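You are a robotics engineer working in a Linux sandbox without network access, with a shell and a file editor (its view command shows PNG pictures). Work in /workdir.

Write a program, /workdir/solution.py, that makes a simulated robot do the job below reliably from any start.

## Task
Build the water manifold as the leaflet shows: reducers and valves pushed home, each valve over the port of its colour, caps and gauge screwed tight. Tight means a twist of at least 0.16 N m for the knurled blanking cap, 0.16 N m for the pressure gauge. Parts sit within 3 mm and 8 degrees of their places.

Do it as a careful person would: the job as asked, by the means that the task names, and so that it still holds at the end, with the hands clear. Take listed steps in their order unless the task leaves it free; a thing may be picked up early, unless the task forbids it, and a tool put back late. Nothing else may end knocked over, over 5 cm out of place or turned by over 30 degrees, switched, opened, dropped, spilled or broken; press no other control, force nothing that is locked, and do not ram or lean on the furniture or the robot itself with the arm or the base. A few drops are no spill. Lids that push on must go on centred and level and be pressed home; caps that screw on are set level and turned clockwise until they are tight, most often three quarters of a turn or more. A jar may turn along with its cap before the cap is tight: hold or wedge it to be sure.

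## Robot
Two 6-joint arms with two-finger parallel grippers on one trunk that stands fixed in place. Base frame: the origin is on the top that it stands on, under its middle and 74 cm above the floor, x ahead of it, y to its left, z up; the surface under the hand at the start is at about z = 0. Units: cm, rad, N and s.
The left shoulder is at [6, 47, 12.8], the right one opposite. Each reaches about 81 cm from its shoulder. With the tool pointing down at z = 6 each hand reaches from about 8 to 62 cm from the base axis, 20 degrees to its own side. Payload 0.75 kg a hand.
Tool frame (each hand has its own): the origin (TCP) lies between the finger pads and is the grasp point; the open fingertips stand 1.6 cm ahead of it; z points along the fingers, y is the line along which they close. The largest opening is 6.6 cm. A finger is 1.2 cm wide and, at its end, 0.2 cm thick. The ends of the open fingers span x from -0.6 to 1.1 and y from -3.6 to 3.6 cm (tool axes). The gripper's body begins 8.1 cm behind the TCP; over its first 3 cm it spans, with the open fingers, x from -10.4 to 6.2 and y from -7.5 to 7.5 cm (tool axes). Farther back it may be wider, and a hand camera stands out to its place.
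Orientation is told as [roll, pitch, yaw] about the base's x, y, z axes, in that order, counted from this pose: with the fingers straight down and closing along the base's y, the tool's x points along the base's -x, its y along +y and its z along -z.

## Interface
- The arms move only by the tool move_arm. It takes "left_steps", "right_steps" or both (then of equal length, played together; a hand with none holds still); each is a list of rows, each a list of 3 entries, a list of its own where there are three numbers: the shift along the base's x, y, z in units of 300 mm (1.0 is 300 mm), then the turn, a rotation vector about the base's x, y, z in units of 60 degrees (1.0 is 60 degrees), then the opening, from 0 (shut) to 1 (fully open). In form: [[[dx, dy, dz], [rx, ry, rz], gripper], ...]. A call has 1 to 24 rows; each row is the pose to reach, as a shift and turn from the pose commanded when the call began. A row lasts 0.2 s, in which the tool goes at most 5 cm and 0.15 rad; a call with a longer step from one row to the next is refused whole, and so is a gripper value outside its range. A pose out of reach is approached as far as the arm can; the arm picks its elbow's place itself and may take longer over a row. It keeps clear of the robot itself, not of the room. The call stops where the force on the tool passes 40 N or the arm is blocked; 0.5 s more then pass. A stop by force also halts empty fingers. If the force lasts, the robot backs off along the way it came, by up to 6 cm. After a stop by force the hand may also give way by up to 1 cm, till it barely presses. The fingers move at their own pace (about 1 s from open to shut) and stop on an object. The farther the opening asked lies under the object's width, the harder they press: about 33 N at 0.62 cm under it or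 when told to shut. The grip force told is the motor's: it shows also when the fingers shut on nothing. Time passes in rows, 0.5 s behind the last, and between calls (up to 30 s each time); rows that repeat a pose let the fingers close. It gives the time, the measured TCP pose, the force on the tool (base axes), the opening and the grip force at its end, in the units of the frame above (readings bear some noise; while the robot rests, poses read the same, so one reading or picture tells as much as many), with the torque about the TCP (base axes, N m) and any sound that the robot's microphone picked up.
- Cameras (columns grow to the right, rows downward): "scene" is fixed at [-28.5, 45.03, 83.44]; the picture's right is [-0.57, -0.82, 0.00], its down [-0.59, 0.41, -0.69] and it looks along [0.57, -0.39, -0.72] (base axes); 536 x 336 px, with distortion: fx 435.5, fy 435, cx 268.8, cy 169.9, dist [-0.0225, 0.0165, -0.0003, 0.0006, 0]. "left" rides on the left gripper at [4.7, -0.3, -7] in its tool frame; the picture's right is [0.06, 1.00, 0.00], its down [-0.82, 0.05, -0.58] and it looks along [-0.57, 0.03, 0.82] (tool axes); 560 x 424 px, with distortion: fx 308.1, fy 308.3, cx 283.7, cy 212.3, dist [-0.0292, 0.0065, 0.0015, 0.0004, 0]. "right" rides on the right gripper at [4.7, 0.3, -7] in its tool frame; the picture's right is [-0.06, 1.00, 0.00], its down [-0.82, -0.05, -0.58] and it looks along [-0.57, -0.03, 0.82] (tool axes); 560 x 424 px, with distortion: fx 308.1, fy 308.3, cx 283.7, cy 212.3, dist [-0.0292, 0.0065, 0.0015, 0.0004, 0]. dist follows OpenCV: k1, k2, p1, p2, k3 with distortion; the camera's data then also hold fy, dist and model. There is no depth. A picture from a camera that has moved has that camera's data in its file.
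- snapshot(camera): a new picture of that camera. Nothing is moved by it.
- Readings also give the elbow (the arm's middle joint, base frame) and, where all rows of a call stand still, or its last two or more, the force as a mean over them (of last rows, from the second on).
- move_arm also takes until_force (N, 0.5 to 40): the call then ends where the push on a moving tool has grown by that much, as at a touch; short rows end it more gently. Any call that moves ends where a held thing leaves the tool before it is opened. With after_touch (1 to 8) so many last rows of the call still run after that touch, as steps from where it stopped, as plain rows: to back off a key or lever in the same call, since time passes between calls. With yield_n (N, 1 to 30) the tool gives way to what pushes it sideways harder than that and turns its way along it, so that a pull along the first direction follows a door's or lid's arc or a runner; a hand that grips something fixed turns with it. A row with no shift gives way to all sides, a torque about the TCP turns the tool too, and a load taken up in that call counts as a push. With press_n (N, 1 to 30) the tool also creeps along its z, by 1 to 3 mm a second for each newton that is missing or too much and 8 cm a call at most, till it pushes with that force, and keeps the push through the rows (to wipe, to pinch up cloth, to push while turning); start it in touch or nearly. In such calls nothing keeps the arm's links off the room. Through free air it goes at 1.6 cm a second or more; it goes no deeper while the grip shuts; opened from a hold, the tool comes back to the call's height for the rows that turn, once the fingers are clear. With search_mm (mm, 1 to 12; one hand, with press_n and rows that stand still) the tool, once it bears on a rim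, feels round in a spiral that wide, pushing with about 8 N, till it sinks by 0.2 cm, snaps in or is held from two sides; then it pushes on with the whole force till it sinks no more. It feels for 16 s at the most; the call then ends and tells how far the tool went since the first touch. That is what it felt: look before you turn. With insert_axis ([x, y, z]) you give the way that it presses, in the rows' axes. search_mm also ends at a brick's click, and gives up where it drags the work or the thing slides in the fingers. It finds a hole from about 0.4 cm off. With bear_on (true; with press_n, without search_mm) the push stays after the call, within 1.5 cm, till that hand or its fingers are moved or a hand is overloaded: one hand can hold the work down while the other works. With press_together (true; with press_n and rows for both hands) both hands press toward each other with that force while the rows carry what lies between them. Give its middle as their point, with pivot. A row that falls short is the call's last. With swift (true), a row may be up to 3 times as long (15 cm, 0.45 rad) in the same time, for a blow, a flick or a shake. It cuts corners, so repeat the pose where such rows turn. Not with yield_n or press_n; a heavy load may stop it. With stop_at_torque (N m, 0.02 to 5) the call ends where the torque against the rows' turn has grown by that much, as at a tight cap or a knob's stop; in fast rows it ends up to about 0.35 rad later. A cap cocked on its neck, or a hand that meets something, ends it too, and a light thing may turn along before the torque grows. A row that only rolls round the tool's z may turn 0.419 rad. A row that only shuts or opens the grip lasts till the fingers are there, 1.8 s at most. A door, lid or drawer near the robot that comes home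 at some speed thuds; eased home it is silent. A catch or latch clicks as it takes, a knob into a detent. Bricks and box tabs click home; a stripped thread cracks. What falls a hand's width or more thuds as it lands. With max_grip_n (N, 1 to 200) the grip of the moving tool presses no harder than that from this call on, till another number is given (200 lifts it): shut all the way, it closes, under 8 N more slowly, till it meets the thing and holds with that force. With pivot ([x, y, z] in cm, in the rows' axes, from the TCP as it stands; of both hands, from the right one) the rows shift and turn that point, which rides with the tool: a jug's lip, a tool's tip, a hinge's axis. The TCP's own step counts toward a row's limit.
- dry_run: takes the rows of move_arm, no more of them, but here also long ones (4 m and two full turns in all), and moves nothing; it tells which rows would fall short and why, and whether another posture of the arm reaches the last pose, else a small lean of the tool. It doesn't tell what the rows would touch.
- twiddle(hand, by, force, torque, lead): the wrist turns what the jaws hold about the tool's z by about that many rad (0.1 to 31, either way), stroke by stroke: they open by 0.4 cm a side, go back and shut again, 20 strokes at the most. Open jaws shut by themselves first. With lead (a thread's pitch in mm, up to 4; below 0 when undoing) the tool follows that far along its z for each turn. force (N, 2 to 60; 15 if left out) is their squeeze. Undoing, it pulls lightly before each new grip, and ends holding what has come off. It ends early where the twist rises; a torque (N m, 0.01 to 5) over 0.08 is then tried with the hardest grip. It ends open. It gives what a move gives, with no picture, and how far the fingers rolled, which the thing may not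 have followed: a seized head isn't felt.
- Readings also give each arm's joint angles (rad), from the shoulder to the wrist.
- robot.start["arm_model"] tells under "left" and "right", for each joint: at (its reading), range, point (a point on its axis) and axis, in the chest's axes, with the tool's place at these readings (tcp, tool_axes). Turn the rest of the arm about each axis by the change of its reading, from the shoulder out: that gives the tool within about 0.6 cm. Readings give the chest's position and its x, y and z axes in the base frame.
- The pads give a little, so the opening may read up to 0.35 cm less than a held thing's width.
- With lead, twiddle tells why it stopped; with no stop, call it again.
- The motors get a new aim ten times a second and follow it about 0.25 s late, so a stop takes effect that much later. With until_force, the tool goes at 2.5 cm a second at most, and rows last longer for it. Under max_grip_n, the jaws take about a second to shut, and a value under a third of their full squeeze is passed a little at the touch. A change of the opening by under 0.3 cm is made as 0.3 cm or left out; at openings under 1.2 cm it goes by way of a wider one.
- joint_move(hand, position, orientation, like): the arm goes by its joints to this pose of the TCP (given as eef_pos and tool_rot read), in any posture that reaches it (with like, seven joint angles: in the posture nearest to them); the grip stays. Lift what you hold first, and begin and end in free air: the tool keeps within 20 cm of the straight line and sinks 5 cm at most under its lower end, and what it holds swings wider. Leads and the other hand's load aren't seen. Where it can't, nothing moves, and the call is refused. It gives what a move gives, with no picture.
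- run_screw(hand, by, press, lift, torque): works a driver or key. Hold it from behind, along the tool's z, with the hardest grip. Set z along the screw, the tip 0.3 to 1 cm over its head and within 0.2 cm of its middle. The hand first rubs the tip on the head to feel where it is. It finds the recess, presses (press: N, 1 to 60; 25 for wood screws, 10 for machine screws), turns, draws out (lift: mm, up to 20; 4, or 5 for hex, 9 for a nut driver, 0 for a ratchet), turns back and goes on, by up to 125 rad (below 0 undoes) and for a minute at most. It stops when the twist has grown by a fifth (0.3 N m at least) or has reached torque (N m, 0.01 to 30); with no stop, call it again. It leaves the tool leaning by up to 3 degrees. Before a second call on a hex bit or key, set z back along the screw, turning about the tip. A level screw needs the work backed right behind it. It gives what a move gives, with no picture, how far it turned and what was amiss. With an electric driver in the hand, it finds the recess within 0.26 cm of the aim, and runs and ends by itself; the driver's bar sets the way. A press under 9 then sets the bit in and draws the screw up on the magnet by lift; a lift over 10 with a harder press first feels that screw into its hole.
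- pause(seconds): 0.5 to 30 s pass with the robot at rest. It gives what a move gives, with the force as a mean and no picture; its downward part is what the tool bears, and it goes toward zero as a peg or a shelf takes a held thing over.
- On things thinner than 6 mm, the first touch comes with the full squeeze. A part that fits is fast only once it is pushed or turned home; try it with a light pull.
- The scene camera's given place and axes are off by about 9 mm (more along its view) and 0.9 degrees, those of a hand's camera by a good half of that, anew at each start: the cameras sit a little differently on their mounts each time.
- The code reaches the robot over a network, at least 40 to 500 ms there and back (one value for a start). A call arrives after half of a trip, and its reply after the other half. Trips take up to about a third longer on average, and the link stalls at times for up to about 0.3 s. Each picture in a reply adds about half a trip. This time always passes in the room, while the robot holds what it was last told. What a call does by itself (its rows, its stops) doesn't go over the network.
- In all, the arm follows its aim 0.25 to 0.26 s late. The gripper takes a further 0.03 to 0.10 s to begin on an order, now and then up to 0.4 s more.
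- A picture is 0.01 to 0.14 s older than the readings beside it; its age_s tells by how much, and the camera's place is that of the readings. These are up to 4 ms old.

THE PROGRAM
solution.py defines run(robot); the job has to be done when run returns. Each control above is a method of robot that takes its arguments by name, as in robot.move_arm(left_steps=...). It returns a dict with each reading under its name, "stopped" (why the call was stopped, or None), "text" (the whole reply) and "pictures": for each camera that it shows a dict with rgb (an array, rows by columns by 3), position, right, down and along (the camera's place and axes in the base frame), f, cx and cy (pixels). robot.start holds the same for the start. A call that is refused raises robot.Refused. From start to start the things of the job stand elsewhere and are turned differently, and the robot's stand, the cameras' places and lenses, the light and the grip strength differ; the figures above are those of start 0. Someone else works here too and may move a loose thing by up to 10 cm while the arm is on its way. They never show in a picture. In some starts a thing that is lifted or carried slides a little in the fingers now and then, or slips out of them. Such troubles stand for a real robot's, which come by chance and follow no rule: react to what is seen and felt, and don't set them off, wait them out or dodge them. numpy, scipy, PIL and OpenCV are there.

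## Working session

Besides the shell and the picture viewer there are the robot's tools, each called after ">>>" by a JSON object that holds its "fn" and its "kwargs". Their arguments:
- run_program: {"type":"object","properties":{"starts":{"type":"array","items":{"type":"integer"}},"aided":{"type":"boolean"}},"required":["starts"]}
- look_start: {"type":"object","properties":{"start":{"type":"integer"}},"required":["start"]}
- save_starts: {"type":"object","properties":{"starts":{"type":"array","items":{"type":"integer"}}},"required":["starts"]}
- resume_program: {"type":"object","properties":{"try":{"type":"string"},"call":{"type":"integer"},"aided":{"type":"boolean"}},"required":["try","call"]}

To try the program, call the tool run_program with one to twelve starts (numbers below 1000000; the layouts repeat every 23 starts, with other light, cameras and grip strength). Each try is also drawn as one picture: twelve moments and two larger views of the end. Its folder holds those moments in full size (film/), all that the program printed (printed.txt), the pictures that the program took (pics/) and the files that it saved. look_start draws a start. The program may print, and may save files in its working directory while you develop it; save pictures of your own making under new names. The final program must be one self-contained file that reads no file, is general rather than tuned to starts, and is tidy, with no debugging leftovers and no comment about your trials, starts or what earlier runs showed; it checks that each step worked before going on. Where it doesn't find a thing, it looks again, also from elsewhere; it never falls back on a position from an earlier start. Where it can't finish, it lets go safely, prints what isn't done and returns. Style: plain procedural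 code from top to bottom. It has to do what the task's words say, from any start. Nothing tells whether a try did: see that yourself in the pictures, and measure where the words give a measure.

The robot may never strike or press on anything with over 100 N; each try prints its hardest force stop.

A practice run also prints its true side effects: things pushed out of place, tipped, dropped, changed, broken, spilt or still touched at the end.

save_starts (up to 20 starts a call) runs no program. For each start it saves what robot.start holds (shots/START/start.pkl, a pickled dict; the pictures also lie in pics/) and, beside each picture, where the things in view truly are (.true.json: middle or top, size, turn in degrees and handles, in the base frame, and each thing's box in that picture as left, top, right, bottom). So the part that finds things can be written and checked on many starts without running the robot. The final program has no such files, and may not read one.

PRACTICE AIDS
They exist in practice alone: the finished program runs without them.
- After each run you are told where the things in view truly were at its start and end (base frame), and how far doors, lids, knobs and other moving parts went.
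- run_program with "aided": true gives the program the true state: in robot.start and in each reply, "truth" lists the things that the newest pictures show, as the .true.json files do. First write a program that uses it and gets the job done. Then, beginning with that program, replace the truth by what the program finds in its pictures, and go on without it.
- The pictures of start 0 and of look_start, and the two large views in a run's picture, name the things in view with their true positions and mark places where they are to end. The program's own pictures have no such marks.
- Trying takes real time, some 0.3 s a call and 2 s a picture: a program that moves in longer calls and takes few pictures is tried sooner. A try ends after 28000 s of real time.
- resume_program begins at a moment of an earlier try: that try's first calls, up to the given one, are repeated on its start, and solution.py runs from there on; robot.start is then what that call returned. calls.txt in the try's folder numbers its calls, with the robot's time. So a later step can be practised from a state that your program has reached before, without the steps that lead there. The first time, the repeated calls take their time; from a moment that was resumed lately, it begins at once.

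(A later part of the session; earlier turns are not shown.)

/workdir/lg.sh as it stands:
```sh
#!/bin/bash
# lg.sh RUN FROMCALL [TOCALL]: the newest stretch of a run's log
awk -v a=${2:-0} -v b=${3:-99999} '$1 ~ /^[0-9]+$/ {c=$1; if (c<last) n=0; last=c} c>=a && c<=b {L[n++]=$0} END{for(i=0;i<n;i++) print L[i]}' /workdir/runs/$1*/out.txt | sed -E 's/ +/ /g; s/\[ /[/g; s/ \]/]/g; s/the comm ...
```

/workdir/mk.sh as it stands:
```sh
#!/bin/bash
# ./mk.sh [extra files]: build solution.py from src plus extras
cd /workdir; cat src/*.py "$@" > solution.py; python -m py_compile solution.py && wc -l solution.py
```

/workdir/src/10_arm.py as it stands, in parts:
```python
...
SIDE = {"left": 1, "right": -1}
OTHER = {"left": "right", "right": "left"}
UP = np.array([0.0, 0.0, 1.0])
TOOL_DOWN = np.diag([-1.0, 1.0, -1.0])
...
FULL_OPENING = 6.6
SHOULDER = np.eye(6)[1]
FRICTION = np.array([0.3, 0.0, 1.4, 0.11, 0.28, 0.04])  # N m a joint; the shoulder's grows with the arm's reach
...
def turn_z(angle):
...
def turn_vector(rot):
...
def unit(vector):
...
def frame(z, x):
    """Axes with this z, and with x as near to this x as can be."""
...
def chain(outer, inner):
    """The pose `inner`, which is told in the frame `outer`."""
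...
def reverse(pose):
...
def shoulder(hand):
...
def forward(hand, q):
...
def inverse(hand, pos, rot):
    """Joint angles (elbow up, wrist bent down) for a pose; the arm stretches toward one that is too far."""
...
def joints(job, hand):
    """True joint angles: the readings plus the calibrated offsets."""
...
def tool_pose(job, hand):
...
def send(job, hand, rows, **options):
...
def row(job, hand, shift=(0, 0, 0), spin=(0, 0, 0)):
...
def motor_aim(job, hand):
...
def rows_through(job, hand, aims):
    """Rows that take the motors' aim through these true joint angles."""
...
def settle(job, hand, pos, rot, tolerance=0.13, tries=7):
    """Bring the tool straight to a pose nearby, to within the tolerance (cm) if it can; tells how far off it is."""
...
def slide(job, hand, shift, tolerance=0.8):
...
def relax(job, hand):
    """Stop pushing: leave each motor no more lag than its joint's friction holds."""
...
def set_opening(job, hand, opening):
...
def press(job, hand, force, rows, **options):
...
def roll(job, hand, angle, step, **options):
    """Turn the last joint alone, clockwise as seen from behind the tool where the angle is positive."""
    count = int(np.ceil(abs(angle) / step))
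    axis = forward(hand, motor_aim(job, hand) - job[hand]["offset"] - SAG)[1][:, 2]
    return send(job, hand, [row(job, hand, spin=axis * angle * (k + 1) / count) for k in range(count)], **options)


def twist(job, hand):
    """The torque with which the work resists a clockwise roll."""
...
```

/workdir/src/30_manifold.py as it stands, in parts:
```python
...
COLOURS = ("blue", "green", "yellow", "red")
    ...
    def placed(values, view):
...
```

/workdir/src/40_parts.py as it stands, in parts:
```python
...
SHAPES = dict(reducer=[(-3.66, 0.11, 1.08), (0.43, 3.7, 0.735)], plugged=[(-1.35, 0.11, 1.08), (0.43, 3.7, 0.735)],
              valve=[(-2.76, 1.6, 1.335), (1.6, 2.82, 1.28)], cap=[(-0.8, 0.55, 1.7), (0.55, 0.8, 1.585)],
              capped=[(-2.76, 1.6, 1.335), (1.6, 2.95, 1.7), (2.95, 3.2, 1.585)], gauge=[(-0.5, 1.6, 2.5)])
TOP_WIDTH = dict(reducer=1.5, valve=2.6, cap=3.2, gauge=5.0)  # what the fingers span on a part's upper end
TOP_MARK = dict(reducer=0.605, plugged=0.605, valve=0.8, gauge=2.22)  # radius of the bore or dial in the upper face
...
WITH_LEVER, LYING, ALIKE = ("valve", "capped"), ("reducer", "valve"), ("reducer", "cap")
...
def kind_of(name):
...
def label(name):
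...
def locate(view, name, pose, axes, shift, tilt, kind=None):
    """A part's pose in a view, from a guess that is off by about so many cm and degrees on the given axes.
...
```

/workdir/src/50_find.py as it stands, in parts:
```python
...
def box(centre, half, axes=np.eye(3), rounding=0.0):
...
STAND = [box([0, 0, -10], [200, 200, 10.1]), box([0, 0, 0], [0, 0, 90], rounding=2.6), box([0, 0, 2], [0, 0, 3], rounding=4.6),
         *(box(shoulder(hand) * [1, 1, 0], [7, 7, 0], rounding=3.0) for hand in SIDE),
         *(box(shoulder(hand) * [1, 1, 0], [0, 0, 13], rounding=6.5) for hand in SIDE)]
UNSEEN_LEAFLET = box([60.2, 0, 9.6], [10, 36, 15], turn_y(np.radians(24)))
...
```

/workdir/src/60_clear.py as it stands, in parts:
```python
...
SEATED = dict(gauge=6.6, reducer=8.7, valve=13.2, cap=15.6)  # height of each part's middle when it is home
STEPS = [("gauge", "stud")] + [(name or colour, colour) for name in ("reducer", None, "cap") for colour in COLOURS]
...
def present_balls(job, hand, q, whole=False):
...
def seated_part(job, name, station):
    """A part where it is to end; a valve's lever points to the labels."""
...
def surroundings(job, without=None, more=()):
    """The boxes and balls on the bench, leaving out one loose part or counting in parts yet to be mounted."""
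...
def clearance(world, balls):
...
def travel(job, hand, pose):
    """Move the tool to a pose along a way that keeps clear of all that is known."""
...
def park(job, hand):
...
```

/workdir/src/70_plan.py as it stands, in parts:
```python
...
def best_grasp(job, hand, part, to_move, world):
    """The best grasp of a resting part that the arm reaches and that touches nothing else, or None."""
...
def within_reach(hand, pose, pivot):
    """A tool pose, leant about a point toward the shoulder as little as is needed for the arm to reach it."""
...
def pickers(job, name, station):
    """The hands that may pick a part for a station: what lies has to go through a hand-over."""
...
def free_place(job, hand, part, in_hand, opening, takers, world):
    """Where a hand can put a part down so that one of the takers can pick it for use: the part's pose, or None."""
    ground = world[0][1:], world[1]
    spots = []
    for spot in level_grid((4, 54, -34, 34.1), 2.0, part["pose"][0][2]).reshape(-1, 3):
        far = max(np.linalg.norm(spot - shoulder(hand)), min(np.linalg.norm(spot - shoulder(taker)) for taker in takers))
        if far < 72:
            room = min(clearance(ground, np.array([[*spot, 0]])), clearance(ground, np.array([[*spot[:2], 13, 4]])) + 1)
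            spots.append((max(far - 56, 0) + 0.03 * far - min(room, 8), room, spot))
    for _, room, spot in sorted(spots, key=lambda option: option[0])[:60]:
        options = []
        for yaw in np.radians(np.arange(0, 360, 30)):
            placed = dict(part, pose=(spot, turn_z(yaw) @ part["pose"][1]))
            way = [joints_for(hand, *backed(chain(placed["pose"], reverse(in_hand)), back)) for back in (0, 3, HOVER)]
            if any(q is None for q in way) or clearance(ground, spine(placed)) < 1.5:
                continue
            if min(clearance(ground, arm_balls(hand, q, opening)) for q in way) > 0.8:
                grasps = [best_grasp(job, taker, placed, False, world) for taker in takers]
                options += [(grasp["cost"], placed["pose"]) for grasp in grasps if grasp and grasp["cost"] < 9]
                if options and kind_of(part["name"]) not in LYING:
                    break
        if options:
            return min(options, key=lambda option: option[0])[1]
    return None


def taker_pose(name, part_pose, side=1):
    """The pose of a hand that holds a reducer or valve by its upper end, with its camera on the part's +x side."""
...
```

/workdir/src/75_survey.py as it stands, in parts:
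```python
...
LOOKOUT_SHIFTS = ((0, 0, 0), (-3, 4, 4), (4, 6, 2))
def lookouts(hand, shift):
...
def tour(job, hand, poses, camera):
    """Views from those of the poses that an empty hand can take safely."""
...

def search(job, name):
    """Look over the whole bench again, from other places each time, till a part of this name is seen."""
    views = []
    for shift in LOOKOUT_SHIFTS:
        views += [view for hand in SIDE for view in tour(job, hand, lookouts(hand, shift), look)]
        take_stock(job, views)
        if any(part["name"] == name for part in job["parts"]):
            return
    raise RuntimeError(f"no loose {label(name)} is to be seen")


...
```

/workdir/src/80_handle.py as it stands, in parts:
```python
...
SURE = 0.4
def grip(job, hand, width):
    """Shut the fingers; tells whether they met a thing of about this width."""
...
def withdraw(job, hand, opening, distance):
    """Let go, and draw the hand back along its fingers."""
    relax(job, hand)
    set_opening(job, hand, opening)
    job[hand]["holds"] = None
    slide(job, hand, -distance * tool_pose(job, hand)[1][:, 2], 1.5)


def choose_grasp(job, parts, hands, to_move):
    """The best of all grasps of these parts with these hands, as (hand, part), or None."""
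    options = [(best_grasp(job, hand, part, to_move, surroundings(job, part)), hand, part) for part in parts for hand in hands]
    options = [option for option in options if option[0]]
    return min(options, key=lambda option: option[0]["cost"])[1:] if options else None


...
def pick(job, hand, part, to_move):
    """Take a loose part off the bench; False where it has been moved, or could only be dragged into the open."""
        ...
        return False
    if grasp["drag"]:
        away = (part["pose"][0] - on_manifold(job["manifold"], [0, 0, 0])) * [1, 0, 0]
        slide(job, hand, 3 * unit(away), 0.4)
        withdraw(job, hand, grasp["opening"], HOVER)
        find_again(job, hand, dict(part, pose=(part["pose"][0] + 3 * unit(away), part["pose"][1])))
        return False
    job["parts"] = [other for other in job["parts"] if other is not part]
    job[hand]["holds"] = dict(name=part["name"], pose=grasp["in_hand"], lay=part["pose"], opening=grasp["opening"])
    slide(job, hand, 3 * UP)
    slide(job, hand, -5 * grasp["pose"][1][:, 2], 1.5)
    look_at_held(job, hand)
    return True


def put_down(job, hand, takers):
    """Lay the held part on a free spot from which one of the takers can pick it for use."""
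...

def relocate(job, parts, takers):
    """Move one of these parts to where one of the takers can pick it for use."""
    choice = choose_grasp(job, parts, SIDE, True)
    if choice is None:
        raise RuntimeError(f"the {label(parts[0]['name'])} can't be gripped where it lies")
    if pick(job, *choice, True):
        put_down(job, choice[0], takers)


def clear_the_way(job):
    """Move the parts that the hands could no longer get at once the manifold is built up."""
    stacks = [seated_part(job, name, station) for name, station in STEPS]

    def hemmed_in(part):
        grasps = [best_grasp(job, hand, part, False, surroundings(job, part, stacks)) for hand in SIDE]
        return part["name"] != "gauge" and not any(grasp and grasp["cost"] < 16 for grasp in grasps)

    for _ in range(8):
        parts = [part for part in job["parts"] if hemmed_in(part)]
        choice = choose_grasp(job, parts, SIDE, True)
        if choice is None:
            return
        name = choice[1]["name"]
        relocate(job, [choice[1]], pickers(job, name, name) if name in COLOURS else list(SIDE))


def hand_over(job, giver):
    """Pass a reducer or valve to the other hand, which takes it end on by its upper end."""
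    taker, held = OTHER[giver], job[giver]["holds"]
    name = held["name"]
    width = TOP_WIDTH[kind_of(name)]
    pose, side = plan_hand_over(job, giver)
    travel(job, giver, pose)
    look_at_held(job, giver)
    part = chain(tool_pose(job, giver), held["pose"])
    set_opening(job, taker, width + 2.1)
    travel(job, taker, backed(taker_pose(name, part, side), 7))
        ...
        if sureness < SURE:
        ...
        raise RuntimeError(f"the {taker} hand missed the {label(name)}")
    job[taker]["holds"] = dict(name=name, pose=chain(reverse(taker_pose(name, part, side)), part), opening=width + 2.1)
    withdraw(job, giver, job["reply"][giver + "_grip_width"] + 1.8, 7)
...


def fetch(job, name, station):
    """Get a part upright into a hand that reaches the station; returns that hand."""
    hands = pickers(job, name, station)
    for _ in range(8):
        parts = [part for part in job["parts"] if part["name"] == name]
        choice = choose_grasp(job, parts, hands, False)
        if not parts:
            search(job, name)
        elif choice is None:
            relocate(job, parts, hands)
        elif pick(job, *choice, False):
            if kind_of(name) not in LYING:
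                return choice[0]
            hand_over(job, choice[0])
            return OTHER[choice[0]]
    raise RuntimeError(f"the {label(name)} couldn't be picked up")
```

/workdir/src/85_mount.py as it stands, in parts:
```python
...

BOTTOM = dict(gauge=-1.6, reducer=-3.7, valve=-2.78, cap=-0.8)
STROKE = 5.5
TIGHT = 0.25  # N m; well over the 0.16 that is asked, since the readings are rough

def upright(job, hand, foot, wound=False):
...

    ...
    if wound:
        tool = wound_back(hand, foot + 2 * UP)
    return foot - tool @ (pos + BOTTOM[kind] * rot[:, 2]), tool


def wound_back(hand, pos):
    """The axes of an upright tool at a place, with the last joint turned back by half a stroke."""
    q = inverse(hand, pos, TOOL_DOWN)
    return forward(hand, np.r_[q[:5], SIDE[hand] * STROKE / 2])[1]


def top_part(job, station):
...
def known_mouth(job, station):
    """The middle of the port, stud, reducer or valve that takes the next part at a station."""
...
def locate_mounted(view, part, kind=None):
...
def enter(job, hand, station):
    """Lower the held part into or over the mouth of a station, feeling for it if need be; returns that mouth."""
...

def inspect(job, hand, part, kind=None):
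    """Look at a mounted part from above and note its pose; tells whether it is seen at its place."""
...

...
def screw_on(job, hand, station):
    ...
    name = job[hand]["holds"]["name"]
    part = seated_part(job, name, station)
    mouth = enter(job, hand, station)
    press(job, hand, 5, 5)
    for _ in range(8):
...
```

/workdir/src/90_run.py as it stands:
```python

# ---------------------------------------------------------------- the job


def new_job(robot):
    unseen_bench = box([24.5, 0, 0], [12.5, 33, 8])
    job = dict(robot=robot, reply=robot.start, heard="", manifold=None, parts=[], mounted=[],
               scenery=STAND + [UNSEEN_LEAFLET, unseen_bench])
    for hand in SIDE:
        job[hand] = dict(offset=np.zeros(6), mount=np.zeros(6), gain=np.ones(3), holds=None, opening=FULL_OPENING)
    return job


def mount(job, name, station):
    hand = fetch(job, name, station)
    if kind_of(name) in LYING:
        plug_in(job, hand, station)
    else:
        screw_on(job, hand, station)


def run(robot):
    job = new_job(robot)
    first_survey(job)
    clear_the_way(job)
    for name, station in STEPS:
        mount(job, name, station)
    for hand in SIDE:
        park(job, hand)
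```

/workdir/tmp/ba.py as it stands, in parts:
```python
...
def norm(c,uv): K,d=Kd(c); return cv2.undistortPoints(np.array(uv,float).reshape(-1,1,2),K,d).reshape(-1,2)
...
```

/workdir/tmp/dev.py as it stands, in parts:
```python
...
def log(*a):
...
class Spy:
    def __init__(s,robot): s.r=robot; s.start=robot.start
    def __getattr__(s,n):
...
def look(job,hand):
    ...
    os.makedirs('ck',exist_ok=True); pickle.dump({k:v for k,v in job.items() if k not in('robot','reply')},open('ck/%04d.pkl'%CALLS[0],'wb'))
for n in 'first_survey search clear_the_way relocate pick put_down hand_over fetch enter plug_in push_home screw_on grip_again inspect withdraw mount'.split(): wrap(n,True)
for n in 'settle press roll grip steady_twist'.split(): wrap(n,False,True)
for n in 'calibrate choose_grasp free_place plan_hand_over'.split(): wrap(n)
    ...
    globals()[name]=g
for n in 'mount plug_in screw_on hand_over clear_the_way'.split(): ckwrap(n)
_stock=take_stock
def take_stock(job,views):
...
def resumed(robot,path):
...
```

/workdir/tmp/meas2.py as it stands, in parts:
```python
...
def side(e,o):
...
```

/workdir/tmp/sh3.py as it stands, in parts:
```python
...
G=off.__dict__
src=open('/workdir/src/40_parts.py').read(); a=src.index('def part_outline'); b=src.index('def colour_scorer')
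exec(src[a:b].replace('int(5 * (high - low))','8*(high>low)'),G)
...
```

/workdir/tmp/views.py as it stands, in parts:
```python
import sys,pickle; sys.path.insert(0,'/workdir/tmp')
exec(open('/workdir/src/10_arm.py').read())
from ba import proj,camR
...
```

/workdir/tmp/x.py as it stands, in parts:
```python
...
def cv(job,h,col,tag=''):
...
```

View /workdir/start0/pics/000_scene.png

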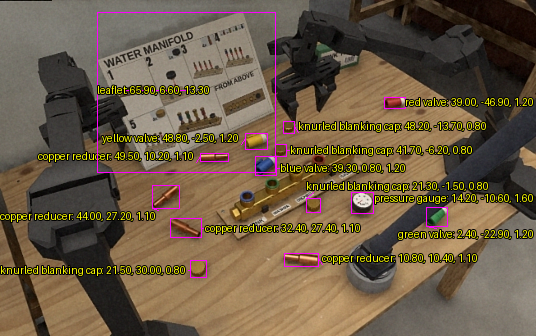

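```bash
cd /workdir && ls runs/033_start11 && ./lg.sh 033 293 | cut -c1-230 | tail -32; cat > tmp/e.py <<'EOF'
def regrip_at(job,h,centre,q5):
    pos=np.r_[centre[:2],16.9]; relax(job,h); set_opening(job,h,4.8); settle(job,h,pos,frame(-UP,tool_pose(job,h)[1][:,0]),.25)
    roll(job,h,SIDE[h]*(joints(job,h)[5]-q5)+1e-3,.4); q=inverse(h,pos,TOOL_DOWN); settle(job,h,pos,forward(h,np.r_[q[:5],q5])[1]); grip(job,h,3.2)
def run(robot):
    job=resumed(robot,'/workdir/runs/033_start11/ck/0302.pkl'); h='right'; c=np.array([22.7,1.27,16])
    try:
        cv(job,h,'green')
        y=tool_pose(job,h)[1][:,1]
        send(job,h,[row(job,h,y*1.6)]*3); cv(job,h,'green','wedge')
        for d in (.8,.8,.8,.8):
            send(job,h,[row(job,h,y*d)]*3); cv(job,h,'green','wedge')
            for k in range(2): roll(job,h,.08,.08); cv(job,h,'green','   ')
        send(job,h,[row(job,h,-y*4.8*k/4) for k in (1,2,3,4)]); cv(job,h,'green','unwedge')
    except Exception: log(traceback.format_exc())
EOF
./mk.sh tmp/dev.py tmp/x.py tmp/e.py
```

```text
calls.txt
ck
film
film.png
out.txt
pics
printed.txt
solution.py
 310 670.8 roll right 0.060 0.060 -> ok [1] tcp [22.63 1.34 16.89] z [-0. -0.] q5 0.02 F [-1 -2 0] tw 0.21 w 3.12 
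 311 670.8 plain tcp [22.63 1.34 16.89] z [-0. -0.] q5 0.02 F [-1 -2 0] tw 0.21 w 3.12 M [0.21, 0.0, 0.21] cap [23.0, 0.9, 15.7] valve [22.4, 1.2, 13.3] -109.0 tilt 1 rel -48.0
 312 672.0 roll right 0.060 0.060 -> ok [1] tcp [22.64 1.37 16.95] z [-0. 0.] q5 0.08 F [-2 -4 0] tw 0.22 w 3.12 
 313 672.0 plain tcp [22.64 1.37 16.95] z [-0. 0.] q5 0.08 F [-2 -4 0] tw 0.22 w 3.12 M [0.26, -0.01, 0.22] cap [23.0, 0.9, 15.7] valve [22.4, 1.2, 13.3] -112.0 tilt 1 rel -48.0
 315 673.7 wedge tcp [22.61 1.34 16.95] z [0. -0.] q5 0.09 F [-3 -11 -2] tw 0.22 w 3.12 M [0.4, -0.05, 0.22] cap [23.0, 0.9, 15.7] valve [22.4, 1.2, 13.3] -113.0 tilt 1 rel -48.0
 316 675.0 roll right 0.060 0.060 -> ok [1] tcp [22.62 1.35 16.85] z [0.01 -0.01] q5 0.15 F [-1 -5 0] tw 0.19 w 3.12 
 317 675.0 tcp [22.62 1.35 16.85] z [0.01 -0.01] q5 0.15 F [-1 -5 0] tw 0.19 w 3.12 M [0.1, 0.04, 0.19] cap [23.0, 1.0, 15.7] valve [22.4, 1.3, 13.3] -116.0 tilt 1 rel -48.0
 318 676.2 roll right 0.060 0.060 -> ok [1] tcp [22.55 1.35 16.88] z [0.01 -0.01] q5 0.21 F [-3 -13 -2] tw 0.23 w 3.12 
 319 676.2 tcp [22.55 1.35 16.88] z [0.01 -0.01] q5 0.21 F [-3 -13 -2] tw 0.23 w 3.12 M [0.39, -0.04, 0.23] cap [22.9, 1.0, 15.7] valve [22.4, 1.3, 13.3] -120.0 tilt 1 rel -47.0
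 320 677.6 roll right 0.060 0.060 -> ok [1] tcp [22.51 1.36 16.88] z [0.01 -0.01] q5 0.27 F [-2 -10 -1] tw 0.20 w 3.12 
 321 677.6 tcp [22.51 1.36 16.88] z [0.01 -0.01] q5 0.27 F [-2 -10 -1] tw 0.20 w 3.12 M [0.22, -0.02, 0.2] cap [22.9, 1.0, 15.7] valve [22.4, 1.3, 13.3] -123.0 tilt 1 rel -48.0
 322 678.9 roll right 0.060 0.060 -> ok [1] tcp [22.55 1.35 16.88] z [0.01 -0.01] q5 0.33 F [0 -4 0] tw 0.20 w 3.12 
 323 678.9 tcp [22.55 1.35 16.88] z [0.01 -0.01] q5 0.33 F [0 -4 0] tw 0.20 w 3.12 M [0.06, -0.12, 0.2] cap [22.9, 1.0, 15.7] valve [22.4, 1.4, 13.3] -127.0 tilt 1 rel -47.0
 325 680.5 wedge tcp [22.54 1.39 16.94] z [0.02 -0.01] q5 0.35 F [-1 -8 0] tw 0.25 w 3.12 M [0.12, 0.04, 0.25] cap [22.9, 1.0, 15.7] valve [22.4, 1.4, 13.3] -127.0 tilt 1 rel -48.0
 326 681.8 roll right 0.060 0.060 -> ok [1] tcp [22.53 1.35 16.89] z [0.01 -0.01] q5 0.40 F [-2 -15 -3] tw 0.24 w 3.12 
 327 681.8 tcp [22.53 1.35 16.89] z [0.01 -0.01] q5 0.40 F [-2 -15 -3] tw 0.24 w 3.12 M [0.3, -0.15, 0.25] cap [22.9, 1.0, 15.7] valve [22.4, 1.4, 13.3] -130.0 tilt 1 rel -48.0
 328 683.1 roll right 0.060 0.060 -> ok [1] tcp [22.53 1.35 16.89] z [0.01 -0.01] q5 0.46 F [-2 -11 0] tw 0.20 w 3.12 
 329 683.1 tcp [22.53 1.35 16.89] z [0.01 -0.01] q5 0.46 F [-2 -11 0] tw 0.20 w 3.12 M [0.13, -0.13, 0.2] cap [22.9, 1.0, 15.7] valve [22.5, 1.5, 13.3] -134.0 tilt 1 rel -48.0
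 330 684.3 roll right 0.060 0.060 -> ok [1] tcp [22.54 1.39 16.95] z [0.01 -0.01] q5 0.52 F [-1 -8 -1] tw 0.20 w 3.12 
 331 684.3 tcp [22.54 1.39 16.95] z [0.01 -0.01] q5 0.52 F [-1 -8 -1] tw 0.20 w 3.12 M [0.22, -0.15, 0.2] cap [22.9, 1.0, 15.7] valve [22.5, 1.5, 13.3] -137.0 tilt 1 rel -48.0
 332 685.6 roll right 0.060 0.060 -> ok [1] tcp [22.54 1.37 16.95] z [0.02 -0.01] q5 0.58 F [-1 -12 -1] tw 0.20 w 3.12 
 333 685.6 tcp [22.54 1.37 16.95] z [0.02 -0.01] q5 0.58 F [-1 -12 -1] tw 0.20 w 3.12 M [0.26, -0.21, 0.21] cap [22.9, 1.0, 15.7] valve [22.5, 1.5, 13.3] -141.0 tilt 2 rel -48.0
 335 687.2 wedge tcp [22.54 1.37 16.91] z [0.02 -0.01] q5 0.60 F [-3 -19 -3] tw 0.22 w 3.12 M [0.33, -0.1, 0.23] cap [22.9, 1.0, 15.8] valve [22.5, 1.5, 13.3] -141.0 tilt 2 rel -48.0
 336 688.5 roll right 0.060 0.060 -> ok [1] tcp [22.52 1.36 16.94] z [0.02 -0.01] q5 0.65 F [-3 -19 -5] tw 0.25 w 3.12 
 337 688.5 tcp [22.52 1.36 16.94] z [0.02 -0.01] q5 0.65 F [-3 -19 -5] tw 0.25 w 3.12 M [0.36, -0.12, 0.26] cap [22.8, 1.0, 15.8] valve [22.5, 1.5, 13.3] -143.0 tilt 2 rel -49.0
 338 689.8 roll right 0.060 0.060 -> ok [1] tcp [22.55 1.39 16.94] z [0.02 -0.01] q5 0.72 F [4 5 3] tw 0.21 w 3.12 
 339 689.8 tcp [22.55 1.39 16.94] z [0.02 -0.01] q5 0.72 F [4 5 3] tw 0.21 w 3.12 M [-0.35, 0.2, 0.2] cap [22.8, 1.0, 15.8] valve [22.5, 1.6, 13.3] -146.0 tilt 2 rel -50.0
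 340 691.0 roll right 0.060 0.060 -> ok [1] tcp [22.45 1.42 16.94] z [0.02 -0.01] q5 0.77 F [2 -5 0] tw 0.24 w 3.12 
 341 691.0 tcp [22.45 1.42 16.94] z [0.02 -0.01] q5 0.77 F [2 -5 0] tw 0.24 w 3.12 M [0.18, 0.07, 0.24] cap [22.8, 1.0, 15.8] valve [22.6, 1.6, 13.3] -148.0 tilt 2 rel -51.0
 342 692.2 roll right 0.060 0.060 -> ok [1] tcp [22.49 1.41 16.94] z [0.02 -0.01] q5 0.83 F [3 -4 0] tw 0.21 w 3.12 
 343 692.2 tcp [22.49 1.41 16.94] z [0.02 -0.01] q5 0.83 F [3 -4 0] tw 0.21 w 3.12 M [0.08, 0.07, 0.21] cap [22.9, 1.0, 15.8] valve [22.6, 1.6, 13.3] -151.0 tilt 2 rel -51.0
 345 693.9 unwedge tcp [22.56 1.41 16.91] z [0.02 -0.01] q5 0.83 F [4 18 8] tw -0.04 w 3.12 M [-0.43, 0.04, -0.05] cap [22.9, 1.0, 15.8] valve [22.6, 1.6, 13.3] -151.0 tilt 1 rel -51.0
1687 solution.py
```

>>> {"fn": "resume_program", "kwargs": {"try": "033_start11", "call": 302, "aided": true}}

```text
start 11: the program ran to its end; ended at 686 s after 29 calls; force stops 0; side effects: manifold cap3 is still touched; picture: runs/034_start11/film.png
truly, at the start (base frame, cm): copper reducer middle [35.4, -4.2, 1.1], turned 135.0 degrees; blue valve middle [31.3, -24.2, 1.2], turned -140.0 degrees; knurled blanking cap middle [21.6, 22.7, 0.8], turned 161.0 degrees; copper reducer middle [3.0, 13.1, 1.1], turned 127.0 degrees; green valve middle [7.7, -10.7, 1.2], turned 165.0 degrees; knurled blanking cap middle [10.7, 6.3, 0.8], turned 122.0 degrees; copper reducer middle [35.1, 20.1, 1.1], turned 74.0 degrees; yellow valve middle [38.5, -44.4, 1.2], turned 42.0 degrees; knurled blanking cap middle [28.7, -36.3, 0.8], turned -26.0 degrees; copper reducer middle [29.0, 23.4, 1.1], turned 111.0 degrees; red valve middle [3.6, -22.3, 1.2], turned -57.0 degrees; pressure gauge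 middle [11.0, -1.8, 1.6], turned 64.0 degrees; leaflet middle [55.8, -14.4, 13.3], turned -84.0 degrees
truly, at the end (base frame, cm): copper reducer middle [35.4, -4.2, 1.1], turned 135.0 degrees; blue valve middle [31.3, -24.2, 1.2], turned -140.0 degrees; knurled blanking cap middle [21.6, 22.7, 0.8], turned 161.0 degrees; copper reducer middle [3.0, 13.1, 1.1], turned 127.0 degrees; green valve middle [22.4, 1.3, 13.3], turned -116.0 degrees; knurled blanking cap middle [10.7, 6.3, 0.8], turned 122.0 degrees; copper reducer middle [35.1, 20.1, 1.1], turned 74.0 degrees; yellow valve middle [38.5, -44.4, 1.2], turned 42.0 degrees; knurled blanking cap middle [23.0, 0.9, 15.7], turned -173.0 degrees; copper reducer middle [23.0, 1.0, 8.7], turned -83.0 degrees; red valve middle [3.6, -22.3, 1.2], turned -57.0 degrees; pressure gauge middle [23.0, -20.0, 6.6], turned -115.0 degrees; leaflet middle [55.8, -14.4, 13.3], turned -84.0 degrees
```

```bash
cd /workdir && ./lg.sh 034 302 | grep -v ' roll ' | cut -c1-230; cat runs/034_start11/printed.txt | tail -5; tail -3 runs/034_start11/calls.txt
```

```text
 303 665.8 tcp [22.59 1.33 16.94] z [-0. -0.] q5 -0.20 F [0 3 0] tw -0.03 w 3.12 M [0.04, -0.03, -0.03] cap [23.0, 0.9, 15.7] valve [22.3, 1.1, 13.3] -98.0 tilt 1 rel -46.0
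 305 667.4 wedge tcp [22.6 1.3 16.95] z [0.01 0.] q5 -0.18 F [10 23 6] tw 0.17 w 3.12 M [-0.09, 0.09, 0.17] cap [22.9, 0.9, 15.7] valve [22.3, 1.0, 13.3] -99.0 tilt 1 rel -46.0
 307 669.1 wedge tcp [22.5 1.31 16.94] z [0.01 0.] q5 -0.17 F [13 24 6] tw 0.15 w 3.12 M [-0.1, 0.05, 0.15] cap [22.9, 0.9, 15.7] valve [22.3, 1.0, 13.3] -99.0 tilt 2 rel -47.0
 309 670.3 tcp [22.46 1.28 16.89] z [0.02 -0.] q5 -0.10 F [11 14 1] tw 0.22 w 3.12 M [0.07, -0.04, 0.22] cap [22.9, 0.9, 15.7] valve [22.3, 1.0, 13.3] -100.0 tilt 2 rel -50.0
 311 671.6 tcp [22.5 1.25 16.82] z [0.02 -0.] q5 -0.02 F [13 20 6] tw 0.21 w 3.12 M [-0.26, -0.05, 0.21] cap [22.9, 0.9, 15.7] valve [22.3, 1.1, 13.3] -102.0 tilt 2 rel -52.0
 313 673.2 wedge tcp [22.49 1.24 16.86] z [0.02 0.] q5 0.00 F [16 24 6] tw 0.23 w 3.12 M [-0.21, 0.15, 0.23] cap [22.9, 0.9, 15.7] valve [22.3, 1.1, 13.3] -102.0 tilt 2 rel -53.0
 315 674.5 tcp [22.46 1.25 16.86] z [0.02 0.] q5 0.07 F [13 18 2] tw 0.27 w 3.12 M [0.12, -0.16, 0.27] cap [22.8, 0.9, 15.7] valve [22.3, 1.1, 13.3] -104.0 tilt 2 rel -54.0
 317 675.7 tcp [22.46 1.25 16.87] z [0.02 0.01] q5 0.15 F [15 21 5] tw 0.26 w 3.12 M [-0.13, -0.07, 0.26] cap [22.8, 0.9, 15.7] valve [22.3, 1.1, 13.3] -107.0 tilt 2 rel -56.0
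 319 677.4 wedge tcp [22.45 1.21 16.86] z [0.02 0.01] q5 0.18 F [17 27 6] tw 0.17 w 3.12 M [-0.15, 0.28, 0.17] cap [22.8, 0.9, 15.7] valve [22.3, 1.1, 13.3] -108.0 tilt 3 rel -56.0
 321 678.8 tcp [22.43 1.16 16.89] z [0.02 0.01] q5 0.26 F [12 8 0] tw 0.20 w 3.12 M [0.37, -0.27, 0.21] cap [22.8, 0.9, 15.7] valve [22.3, 1.2, 13.3] -111.0 tilt 3 rel -55.0
 323 680.0 tcp [22.34 1.19 16.89] z [0.02 0.01] q5 0.33 F [12 7 -1] tw 0.26 w 3.12 M [0.3, -0.5, 0.26] cap [22.8, 0.9, 15.7] valve [22.3, 1.2, 13.3] -115.0 tilt 3 rel -55.0
 325 681.7 wedge tcp [22.37 1.16 16.89] z [0.03 0.01] q5 0.36 F [15 13 0] tw 0.14 w 3.12 M [0.33, -0.08, 0.15] cap [22.8, 0.9, 15.7] valve [22.3, 1.2, 13.3] -116.0 tilt 3 rel -55.0
 327 682.9 tcp [22.3 1.14 16.84] z [0.03 0.01] q5 0.42 F [18 23 7] tw 0.29 w 3.12 M [-0.2, 0.08, 0.29] cap [22.8, 0.9, 15.7] valve [22.3, 1.2, 13.3] -117.0 tilt 3 rel -57.0
 329 684.2 tcp [22.29 1.12 16.85] z [0.03 0.01] q5 0.51 F [19 23 6] tw 0.21 w 3.12 M [-0.16, 0.15, 0.21] cap [22.8, 0.9, 15.7] valve [22.3, 1.3, 13.3] -118.0 tilt 3 rel -57.0
 331 686.0 unwedge tcp [22.5 1.07 16.83] z [-0.01 0.01] q5 0.45 F [-8 -21 -4] tw -0.14 w 3.12 M [0.08, -0.14, -0.14] cap [23.0, 0.9, 15.7] valve [22.4, 1.3, 13.3] -116.0 tilt 1 rel -57.0
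329 684.4 s snapshot
330 686.0 s move_arm
331 686.2 s snapshot
```

```bash
cd /workdir && python - <<'EOF'
import re
p='src/85_mount.py'; s=open(p).read()
head=s[:s.index('def inspect(')]
head=head.replace('''TIGHT = 0.25  # N m; well over the 0.16 that is asked, since the readings are rough''','''SNUG, TIGHT = 0.12, 0.29  # N m as read; tight is well over the 0.16 that is asked, since friction shows in the reading''')
head=head.replace('''        tool = wound_back(hand, foot + 2 * UP)''','''        tool = wound_back(hand, foot + 2 * UP, STROKE / 2)''')
head=head.replace('''def wound_back(hand, pos):
    """The axes of an upright tool at a place, with the last joint turned back by half a stroke."""
    q = inverse(hand, pos, TOOL_DOWN)
    return forward(hand, np.r_[q[:5], SIDE[hand] * STROKE / 2])[1]''','''def wound_back(hand, pos, angle):
    """The axes of an upright tool at a place, with the last joint turned back from its middle by an angle."""
    q = inverse(hand, pos, TOOL_DOWN)
    return forward(hand, np.r_[q[:5], SIDE[hand] * angle])[1]''')
tail='''def set_on(job, hand, station):
    """Set the held part into its place and start it there: push a reducer or valve in, bed a cap or gauge on its thread."""
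    name = job[hand]["holds"]["name"]
    part = seated_part(job, name, station)
    job["heard"] = ""
    part["pose"][0][:2] = enter(job, hand, station)[:2]
    job["mounted"].append(part)
    job[hand]["holds"] = None
    if kind_of(name) in LYING:
        for force in (15, 25, 30):
            if not snapped(job):
                press(job, hand, force, 9)
        withdraw(job, hand, TOP_WIDTH[kind_of(name)] + 2.1, 4)
    else:
        press(job, hand, 5, 5)
    return part


def view_from_above(job, hand, part, aside=0):
    top = part["pose"][0] + SHAPES[kind_of(part["name"])][-1][1] * UP
    set_opening(job, hand, FULL_OPENING)
    travel(job, hand, within_reach(hand, (top + [-1.5, aside * SIDE[hand], 6], TOOL_DOWN), top))
    return look(job, hand)


def check_in_place(job, hand, part):
    """Make sure by a look that a part stands at its station."""
    for aside in (0, 2.5, -2.5):
        pose, sureness = locate_mounted(view_from_above(job, hand, part, aside), part)
        if sureness > SURE:
            part["pose"][0][:2] = pose[0][:2]
            return
    job["mounted"].pop()
    raise RuntimeError(f"the {label(part['name'])} isn't on its place")


def snapped(job):
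    """Whether the part was heard to snap home, and not to pop out again since."""
    return job["heard"].rfind("snap") > job["heard"].rfind("pop")


def push_home(job, hand, part):
    """Push a reducer by its shoulder or a valve by its rim with the fingertips, till it snaps home."""
    opening, height = (1.6, 0.3) if part["name"] == "reducer" else (1.9, 2.8)
    pos = part["pose"][0] + [0.27, 0, height + 1.6]
    for step in (0.25, 0.4, 0.6, None):
        check_in_place(job, hand, part)
        if snapped(job):
            return
        if step:
            travel(job, hand, (np.r_[pos[:2], known_mouth(job, part["station"])[2] + 4], TOOL_DOWN))
            set_opening(job, hand, opening + 0.8)
            settle(job, hand, pos + 1.2 * UP, TOOL_DOWN)
            set_opening(job, hand, opening)
            press(job, hand, 28, 12)
            if not snapped(job):
                send(job, hand, [row(job, hand, -step * k * UP) for k in range(1, 6)])
            withdraw(job, hand, opening + 1.5, 6)
    raise RuntimeError(f"the {label(part['name'])} doesn't snap home")


def take_hold(job, hand, part, wound):
    """Grip a cap or gauge on its thread anew, with the wrist turned back by an angle."""
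    width = TOP_WIDTH[part["name"]]
    pos = part["pose"][0] + 1.3 * UP
    relax(job, hand)
    set_opening(job, hand, width + 1.6)
    at, rot = tool_pose(job, hand)
    if np.linalg.norm(at - pos) > 2:
        travel(job, hand, (pos + 3.5 * UP, wound_back(hand, pos, wound)))
    else:
        if at[2] < pos[2] - 0.3 or np.linalg.norm((at - pos)[:2]) > 0.4:
            settle(job, hand, pos, frame(-UP, rot[:, 0]), 0.25)
        roll(job, hand, SIDE[hand] * joints(job, hand)[5] - wound, 0.4)
    settle(job, hand, pos, wound_back(hand, pos, wound))
    if not grip(job, hand, width):
        withdraw(job, hand, width + 1.6, 4)
        check_in_place(job, hand, part)
        raise RuntimeError(f"the {hand} hand missed the {part['name']} on its thread")


def steady_twist(job, hand):
    send(job, hand, [row(job, hand)] * 5)
    return twist(job, hand)


def turn_till_snug(job, hand):
    """Turn the gripped cap or gauge on as far as the wrist goes; tells whether it has come up against its seat."""
    for _ in range(5):
        room = STROKE / 2 + SIDE[hand] * joints(job, hand)[5]
        if room < 0.2:
            break
        if roll(job, hand, min(room, 2.75), 0.115, stop_at_torque=0.06)["stopped"]:
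            roll(job, hand, 0.1, 0.05)
        if twist(job, hand) > 0.8 * SNUG and steady_twist(job, hand) > SNUG:
            return True
    return False


def push_aside(job, hand, force):
    """Turn the waist's aim alone till the tool pushes sideways with this force."""
    for _ in range(8):
        across = unit(np.cross(UP, tool_pose(job, hand)[0] - shoulder(hand)))
        missing = force + np.dot(job["reply"][hand + "_contact_force"], across)
        if abs(missing) < 1.5:
            return
        aim = motor_aim(job, hand) - SIDE[hand] * np.clip(0.007 * missing, -0.04, 0.04) * WAIST
        send(job, hand, rows_through(job, hand, [aim] * 4))


def tighten(job, hand, part):
    """Turn a snug cap or gauge on in small steps; tells whether it has got tight.

    A valve would turn along with its cap, so it is wedged on its reducer by a push from the side.
    """
    take_hold(job, hand, part, 0.35)
    for step in range(14):
        if part["name"] == "cap":
            push_aside(job, hand, 12 + 0.5 * step)
        roll(job, hand, 0.06, 0.06)
        tight = steady_twist(job, hand) > TIGHT
        if tight:
            break
    push_aside(job, hand, 0)
    return tight


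def lever_error(job, hand, cap):
    """By what angle the lever of the valve under a cap has to be turned clockwise to point to the labels."""
    valve = seated_part(job, cap["station"], cap["station"])
    pos, rot = np.r_[cap["pose"][0][:2], SEATED["valve"]], valve["pose"][1]
    for aside in (0, 2.5, -2.5):
        view = view_from_above(job, hand, cap, aside)
        pose, sureness = locate(view, valve["name"], (pos, turn_z(-0.1) @ rot), np.eye(3), [0.25, 0.25, 0.08], [0.5, 0.5, 14], "capped")
        if sureness > SURE:
            return turn_vector(pose[1] @ rot.T)[2]
    raise RuntimeError(f"the capped {label(valve['name'])} isn't seen")


def straighten_lever(job, hand, cap):
    """Turn a valve back by its tight cap; tells whether its lever has followed and points to the labels."""
    error = lever_error(job, hand, cap)
    for _ in range(3):
        if abs(error) < np.radians(3.5):
            return True
        take_hold(job, hand, cap, 0)
        roll(job, hand, error + np.sign(error) * 0.02, 0.05)
        withdraw(job, hand, TOP_WIDTH["cap"] + 1.6, 4)
        before, error = error, lever_error(job, hand, cap)
        if abs(error) > max(0.6 * abs(before), np.radians(3.5)):
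            break
    return abs(error) < np.radians(3.5)


def screw_tight(job, hand, part):
    """Run a cap or gauge down its thread, stroke by stroke, and tighten it."""
    name = part["name"]
    for stroke in range(10):
        if job[hand]["opening"] > 0:
            take_hold(job, hand, part, STROKE / 2)
        tight = (turn_till_snug(job, hand) or stroke > 5) and tighten(job, hand, part)
        relax(job, hand)
        set_opening(job, hand, TOP_WIDTH[name] + 1.6)
        if tight:
            slide(job, hand, 4 * UP, 1.5)
            if name == "gauge":
                return check_in_place(job, hand, part)
            if straighten_lever(job, hand, part):
                return None
    raise RuntimeError(f"the {name} doesn't get tight")
'''
open(p,'w').write(head+tail)

p='src/10_arm.py'; s=open(p).read()
s=s.replace("SHOULDER = np.eye(6)[1]","WAIST, SHOULDER = np.eye(6)[:2]")
s=s.replace("    count = int(np.ceil(abs(angle) / step))\n","    count = max(int(np.ceil(abs(angle) / step)), 1)\n")
open(p,'w').write(s)

p='src/80_handle.py'; s=open(p).read()
s=s.replace('''    hands = pickers(job, name, station)
    for _ in range(8):
        parts = [part for part in job["parts"] if part["name"] == name]
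        choice = choose_grasp(job, parts, hands, False)
        if not parts:
            search(job, name)
        elif choice is None:
            relocate(job, parts, hands)
        elif pick(job, *choice, False):
            if kind_of(name) not in LYING:
                return choice[0]
            hand_over(job, choice[0])
            return OTHER[choice[0]]
    raise RuntimeError(f"the {label(name)} couldn't be picked up")''','''    hands = pickers(job, name, station)
    for _ in range(10):
        holder = next((hand for hand in SIDE if job[hand]["holds"]), None)
        parts = [part for part in job["parts"] if part["name"] == name]
        if holder is None and not parts:
            search(job, name)
        elif holder is None:
            choice = choose_grasp(job, parts, hands, False) or choose_grasp(job, parts, SIDE, True)
            if choice is None:
                raise RuntimeError(f"the {label(name)} can't be gripped where it lies")
            pick(job, *choice)
        elif job[holder]["holds"]["purpose"] == "move":
            put_down(job, holder, hands)
        elif job[holder]["holds"]["purpose"] == "pass":
            hand_over(job, holder)
        else:
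            return holder
    raise RuntimeError(f"the {label(name)} couldn't be picked up")''')
s=s.replace('''"""The best of all grasps of these parts with these hands, as (hand, part), or None."""
    options = [(best_grasp(job, hand, part, to_move, surroundings(job, part)), hand, part) for part in parts for hand in hands]''','''"""The best of all grasps of these parts with these hands, as (hand, part, to_move), or None."""
    options = [(best_grasp(job, hand, part, to_move, surroundings(job, part)), hand, part, to_move)
               for part in parts for hand in hands]''')
s=s.replace('''    job[hand]["holds"] = dict(name=part["name"], pose=grasp["in_hand"], lay=part["pose"], opening=grasp["opening"])''','''    purpose = "move" if to_move else "pass" if kind_of(part["name"]) in LYING else "mount"
    job[hand]["holds"] = dict(name=part["name"], pose=grasp["in_hand"], lay=part["pose"], opening=grasp["opening"], purpose=purpose)''')
s=s.replace('''def relocate(job, parts, takers):
    """Move one of these parts to where one of the takers can pick it for use."""
    choice = choose_grasp(job, parts, SIDE, True)
    if choice is None:
        raise RuntimeError(f"the {label(parts[0]['name'])} can't be gripped where it lies")
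    if pick(job, *choice, True):
        put_down(job, choice[0], takers)


''','')
s=s.replace('''    for _ in range(8):
        parts = [part for part in job["parts"] if hemmed_in(part)]
        choice = choose_grasp(job, parts, SIDE, True)
        if choice is None:
            return
        name = choice[1]["name"]
        relocate(job, [choice[1]], pickers(job, name, name) if name in COLOURS else list(SIDE))''','''    for _ in range(10):
        for hand in SIDE:
            if job[hand]["holds"]:
                name = job[hand]["holds"]["name"]
                put_down(job, hand, pickers(job, name, name) if name in COLOURS else list(SIDE))
        choice = choose_grasp(job, [part for part in job["parts"] if hemmed_in(part)], SIDE, True)
        if choice is None:
            return
        pick(job, *choice)''')
s=s.replace('''    job[taker]["holds"] = dict(name=name, pose=chain(reverse(taker_pose(name, part, side)), part), opening=width + 2.1)''','''    standing = (-BOTTOM[kind_of(name)] * UP, np.eye(3))
    job[taker]["holds"] = dict(name=name, pose=chain(reverse(taker_pose(name, part, side)), part), lay=standing,
                               opening=width + 2.1, purpose="mount")''')
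open(p,'w').write(s)

p='src/85_mount.py'; s=open(p).read()
s=s.replace("BOTTOM = dict(gauge=-1.6, reducer=-3.7, valve=-2.78, cap=-0.8)\n","")
open(p,'w').write(s)
p='src/40_parts.py'; s=open(p).read()
s=s.replace("TOP_WIDTH = dict","BOTTOM = dict(gauge=-1.6, reducer=-3.7, valve=-2.78, cap=-0.8)\nTOP_WIDTH = dict")
open(p,'w').write(s)

p='src/70_plan.py'; s=open(p).read()
s=s.replace("min(np.linalg.norm(spot - shoulder(taker)) for taker in takers))","min(np.linalg.norm(spot - shoulder(taker)) for taker in takers or [hand]))")
s=s.replace('''                grasps = [best_grasp(job, taker, placed, False, world) for taker in takers]
''','''                if not takers:
                    return placed["pose"]
                grasps = [best_grasp(job, taker, placed, False, world) for taker in takers]
''')
s=s.replace('''so that one of the takers can pick it for use: the part's pose, or None.''','''so that one of the takers, if any, can pick it for use: its pose, or None.''')
open(p,'w').write(s)

open('src/90_run.py','w').write('''

# ---------------------------------------------------------------- the job


def new_job(robot):
    unseen_bench = box([24.5, 0, 0], [12.5, 33, 8])
    job = dict(robot=robot, reply=robot.start, heard="", manifold=None, parts=[], mounted=[], done=[],
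               scenery=STAND + [UNSEEN_LEAFLET, unseen_bench])
    for hand in SIDE:
        job[hand] = dict(offset=np.zeros(6), mount=np.zeros(6), gain=np.ones(3), holds=None, opening=FULL_OPENING)
    return job


def mount(job, name, station):
    """Do one step of the leaflet, or what is left of it."""
    part = top_part(job, station)
    if part is None or part["name"] != name:
        hand = fetch(job, name, station)
        part = dict(set_on(job, hand, station), hand=hand)
        job["mounted"][-1] = part
    if kind_of(name) in LYING:
        push_home(job, part["hand"], part)
    else:
        screw_tight(job, part["hand"], part)
    job["done"].append((name, station))


def back_off(job):
    """After a mishap: take the hands off the work, and forget a part that is no longer held. Tells whether one was lost."""
    lost = False
    for hand in SIDE:
        relax(job, hand)
        if job[hand]["holds"] and job["reply"][hand + "_grip_width"] < 0.8:
            job[hand]["holds"], lost = None, True
        if not job[hand]["holds"] and job[hand]["opening"] == 0:
            set_opening(job, hand, job["reply"][hand + "_grip_width"] + 1.6)
        if clearance(surroundings(job), present_balls(job, hand, joints(job, hand))) < 2:
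            slide(job, hand, -5 * tool_pose(job, hand)[1][:, 2], 1.5)
    return lost


def persist(job, step, *arguments):
    """Carry out a step, and take it up again after each mishap, a few times over."""
    for attempt in range(6):
        try:
            if attempt:
                back_off(job)
                if not any(job[hand]["holds"] for hand in SIDE) and job["manifold"] is not None:
                    look_round(job, LOOKOUT_SHIFTS[attempt % len(LOOKOUT_SHIFTS)])
            return step(job, *arguments)
        except (RuntimeError, job["robot"].Refused) as mishap:
            print("mishap:", mishap)
    raise RuntimeError("too many mishaps in one step")


def let_go(job):
    """Put down what is still held, and take both hands away."""
    for hand in SIDE:
        if job[hand]["holds"]:
            put_down(job, hand, [])
    for hand in SIDE:
        park(job, hand)


def run(robot):
    job = new_job(robot)
    try:
        persist(job, first_survey)
        persist(job, clear_the_way)
        for name, station in STEPS:
            persist(job, mount, name, station)
    except RuntimeError as trouble:
        print("giving up:", trouble)
    try:
        back_off(job)
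        persist(job, let_go)
    except (RuntimeError, robot.Refused) as trouble:
        print("the hands aren't clear:", trouble)
    undone = [f"{label(name)} ({station})" for name, station in STEPS if (name, station) not in job["done"]]
    print("not done: " + ", ".join(undone) if undone else "the manifold is built")
''')
p='src/75_survey.py'; s=open(p).read()
s=s.replace('''def search(job, name):
    """Look over the whole bench again, from other places each time, till a part of this name is seen."""
    views = []
    for shift in LOOKOUT_SHIFTS:
        views += [view for hand in SIDE for view in tour(job, hand, lookouts(hand, shift), look)]
        take_stock(job, views)
''','''def look_round(job, shift):
    for hand in SIDE:
        park(job, hand)
    take_stock(job, [view for hand in SIDE for view in tour(job, hand, lookouts(hand, shift), look)])


def search(job, name):
    """Look over the whole bench again, from other places each time, till a part of this name is seen."""
    for shift in LOOKOUT_SHIFTS:
        look_round(job, shift)
''')
open(p,'w').write(s)
p='src/85_mount.py'; s=open(p).read()
s=s.replace('''    part = seated_part(job, name, station)
    job["heard"] = ""
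    part["pose"][0][:2] = enter''','''    part = dict(seated_part(job, name, station), hand=hand)
    job["heard"] = ""
    part["pose"][0][:2] = enter''')
open(p,'w').write(s)
p='src/90_run.py'; s=open(p).read()
s=s.replace('''        hand = fetch(job, name, station)
        part = dict(set_on(job, hand, station), hand=hand)
        job["mounted"][-1] = part
''','''        part = set_on(job, fetch(job, name, station), station)
''')
s=s.replace('''    """After a mishap: take the hands off the work, and forget a part that is no longer held. Tells whether one was lost."""
    lost = False
''','''    """After a mishap: take the hands off the work, and forget a part that is no longer held."""
''').replace('''            job[hand]["holds"], lost = None, True''','''            job[hand]["holds"] = None''').replace("    return lost\n","")
open(p,'w').write(s)

p='tmp/dev.py'; s=open(p).read()
s=s.replace("'first_survey search clear_the_way relocate pick put_down hand_over fetch enter plug_in push_home screw_on grip_again inspect withdraw mount'","'first_survey search look_round clear_the_way pick put_down hand_over fetch enter set_on push_home screw_tight take_hold check_in_place tighten straighten_lever lever_error back_off let_go withdraw mount'")
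s=s.replace("'settle press roll grip steady_twist'","'settle press roll grip steady_twist push_aside'")
s=s.replace("'mount plug_in screw_on hand_over clear_the_way'","'mount set_on screw_tight tighten hand_over clear_the_way back_off put_down'")
s=s.replace("    def __init__(s,robot): s.r=robot; s.start=robot.start","    def __init__(s,robot): s.r=robot; s.start=robot.start; s.Refused=robot.Refused")
open(p,'w').write(s)
EOF
cat > tmp/e.py <<'EOF'
_tighten=tighten
def tighten(job,h,part):
    cv(job,h,part['station'],'REL before'); r=_tighten(job,h,part); cv(job,h,part['station'],'REL after'); return r
_st=steady_twist
def steady_twist(job,h):
    r=_st(job,h); cv(job,h,'green','rel'); return r
def run(robot):
    job=resumed(robot,'/workdir/runs/033_start11/ck/0302.pkl'); h='right'
    try:
        job['done']=[]; job[h]['holds']=None
        part=dict(seated_part(job,'cap','green'),hand=h); part['pose'][0][:2]=[22.7,1.27]; job['mounted'].append(part)
        screw_tight(job,h,part)
        cv(job,h,'green','end')
    except Exception: log(traceback.format_exc())
EOF
./mk.sh tmp/dev.py tmp/x.py tmp/e.py
```

```text
1823 solution.py
```

>>> {"fn": "resume_program", "kwargs": {"try": "033_start11", "call": 302, "aided": true}}

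```text
start 11: the program ran to its end; ended at 762 s after 76 calls; force stops 0; side effects: none; picture: runs/035_start11/film.png
truly, at the start (base frame, cm): copper reducer middle [35.4, -4.2, 1.1], turned 135.0 degrees; blue valve middle [31.3, -24.2, 1.2], turned -140.0 degrees; knurled blanking cap middle [21.6, 22.7, 0.8], turned 161.0 degrees; copper reducer middle [3.0, 13.1, 1.1], turned 127.0 degrees; green valve middle [7.7, -10.7, 1.2], turned 165.0 degrees; knurled blanking cap middle [10.7, 6.3, 0.8], turned 122.0 degrees; copper reducer middle [35.1, 20.1, 1.1], turned 74.0 degrees; yellow valve middle [38.5, -44.4, 1.2], turned 42.0 degrees; knurled blanking cap middle [28.7, -36.3, 0.8], turned -26.0 degrees; copper reducer middle [29.0, 23.4, 1.1], turned 111.0 degrees; red valve middle [3.6, -22.3, 1.2], turned -57.0 degrees; pressure gauge middle [11.0, -1.8, 1.6], turned 64.0 degrees; leaflet middle [55.8, -14.4, 13.3], turned -84.0 degrees
truly, at the end (base frame, cm): copper reducer middle [35.4, -4.2, 1.1], turned 135.0 degrees; blue valve middle [31.3, -24.2, 1.2], turned -140.0 degrees; knurled blanking cap middle [21.6, 22.7, 0.8], turned 161.0 degrees; copper reducer middle [3.0, 13.1, 1.1], turned 127.0 degrees; green valve middle [22.3, 1.0, 13.3], turned -93.0 degrees; knurled blanking cap middle [10.7, 6.3, 0.8], turned 122.0 degrees; copper reducer middle [35.1, 20.1, 1.1], turned 74.0 degrees; yellow valve middle [38.5, -44.4, 1.2], turned 42.0 degrees; knurled blanking cap middle [23.0, 1.0, 15.7], turned -153.0 degrees; copper reducer middle [23.0, 1.0, 8.7], turned -83.0 degrees; red valve middle [3.6, -22.3, 1.2], turned -57.0 degrees; pressure gauge middle [23.0, -20.0, 6.6], turned -115.0 degrees; leaflet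 middle [55.8, -14.4, 13.3], turned -84.0 degrees
```

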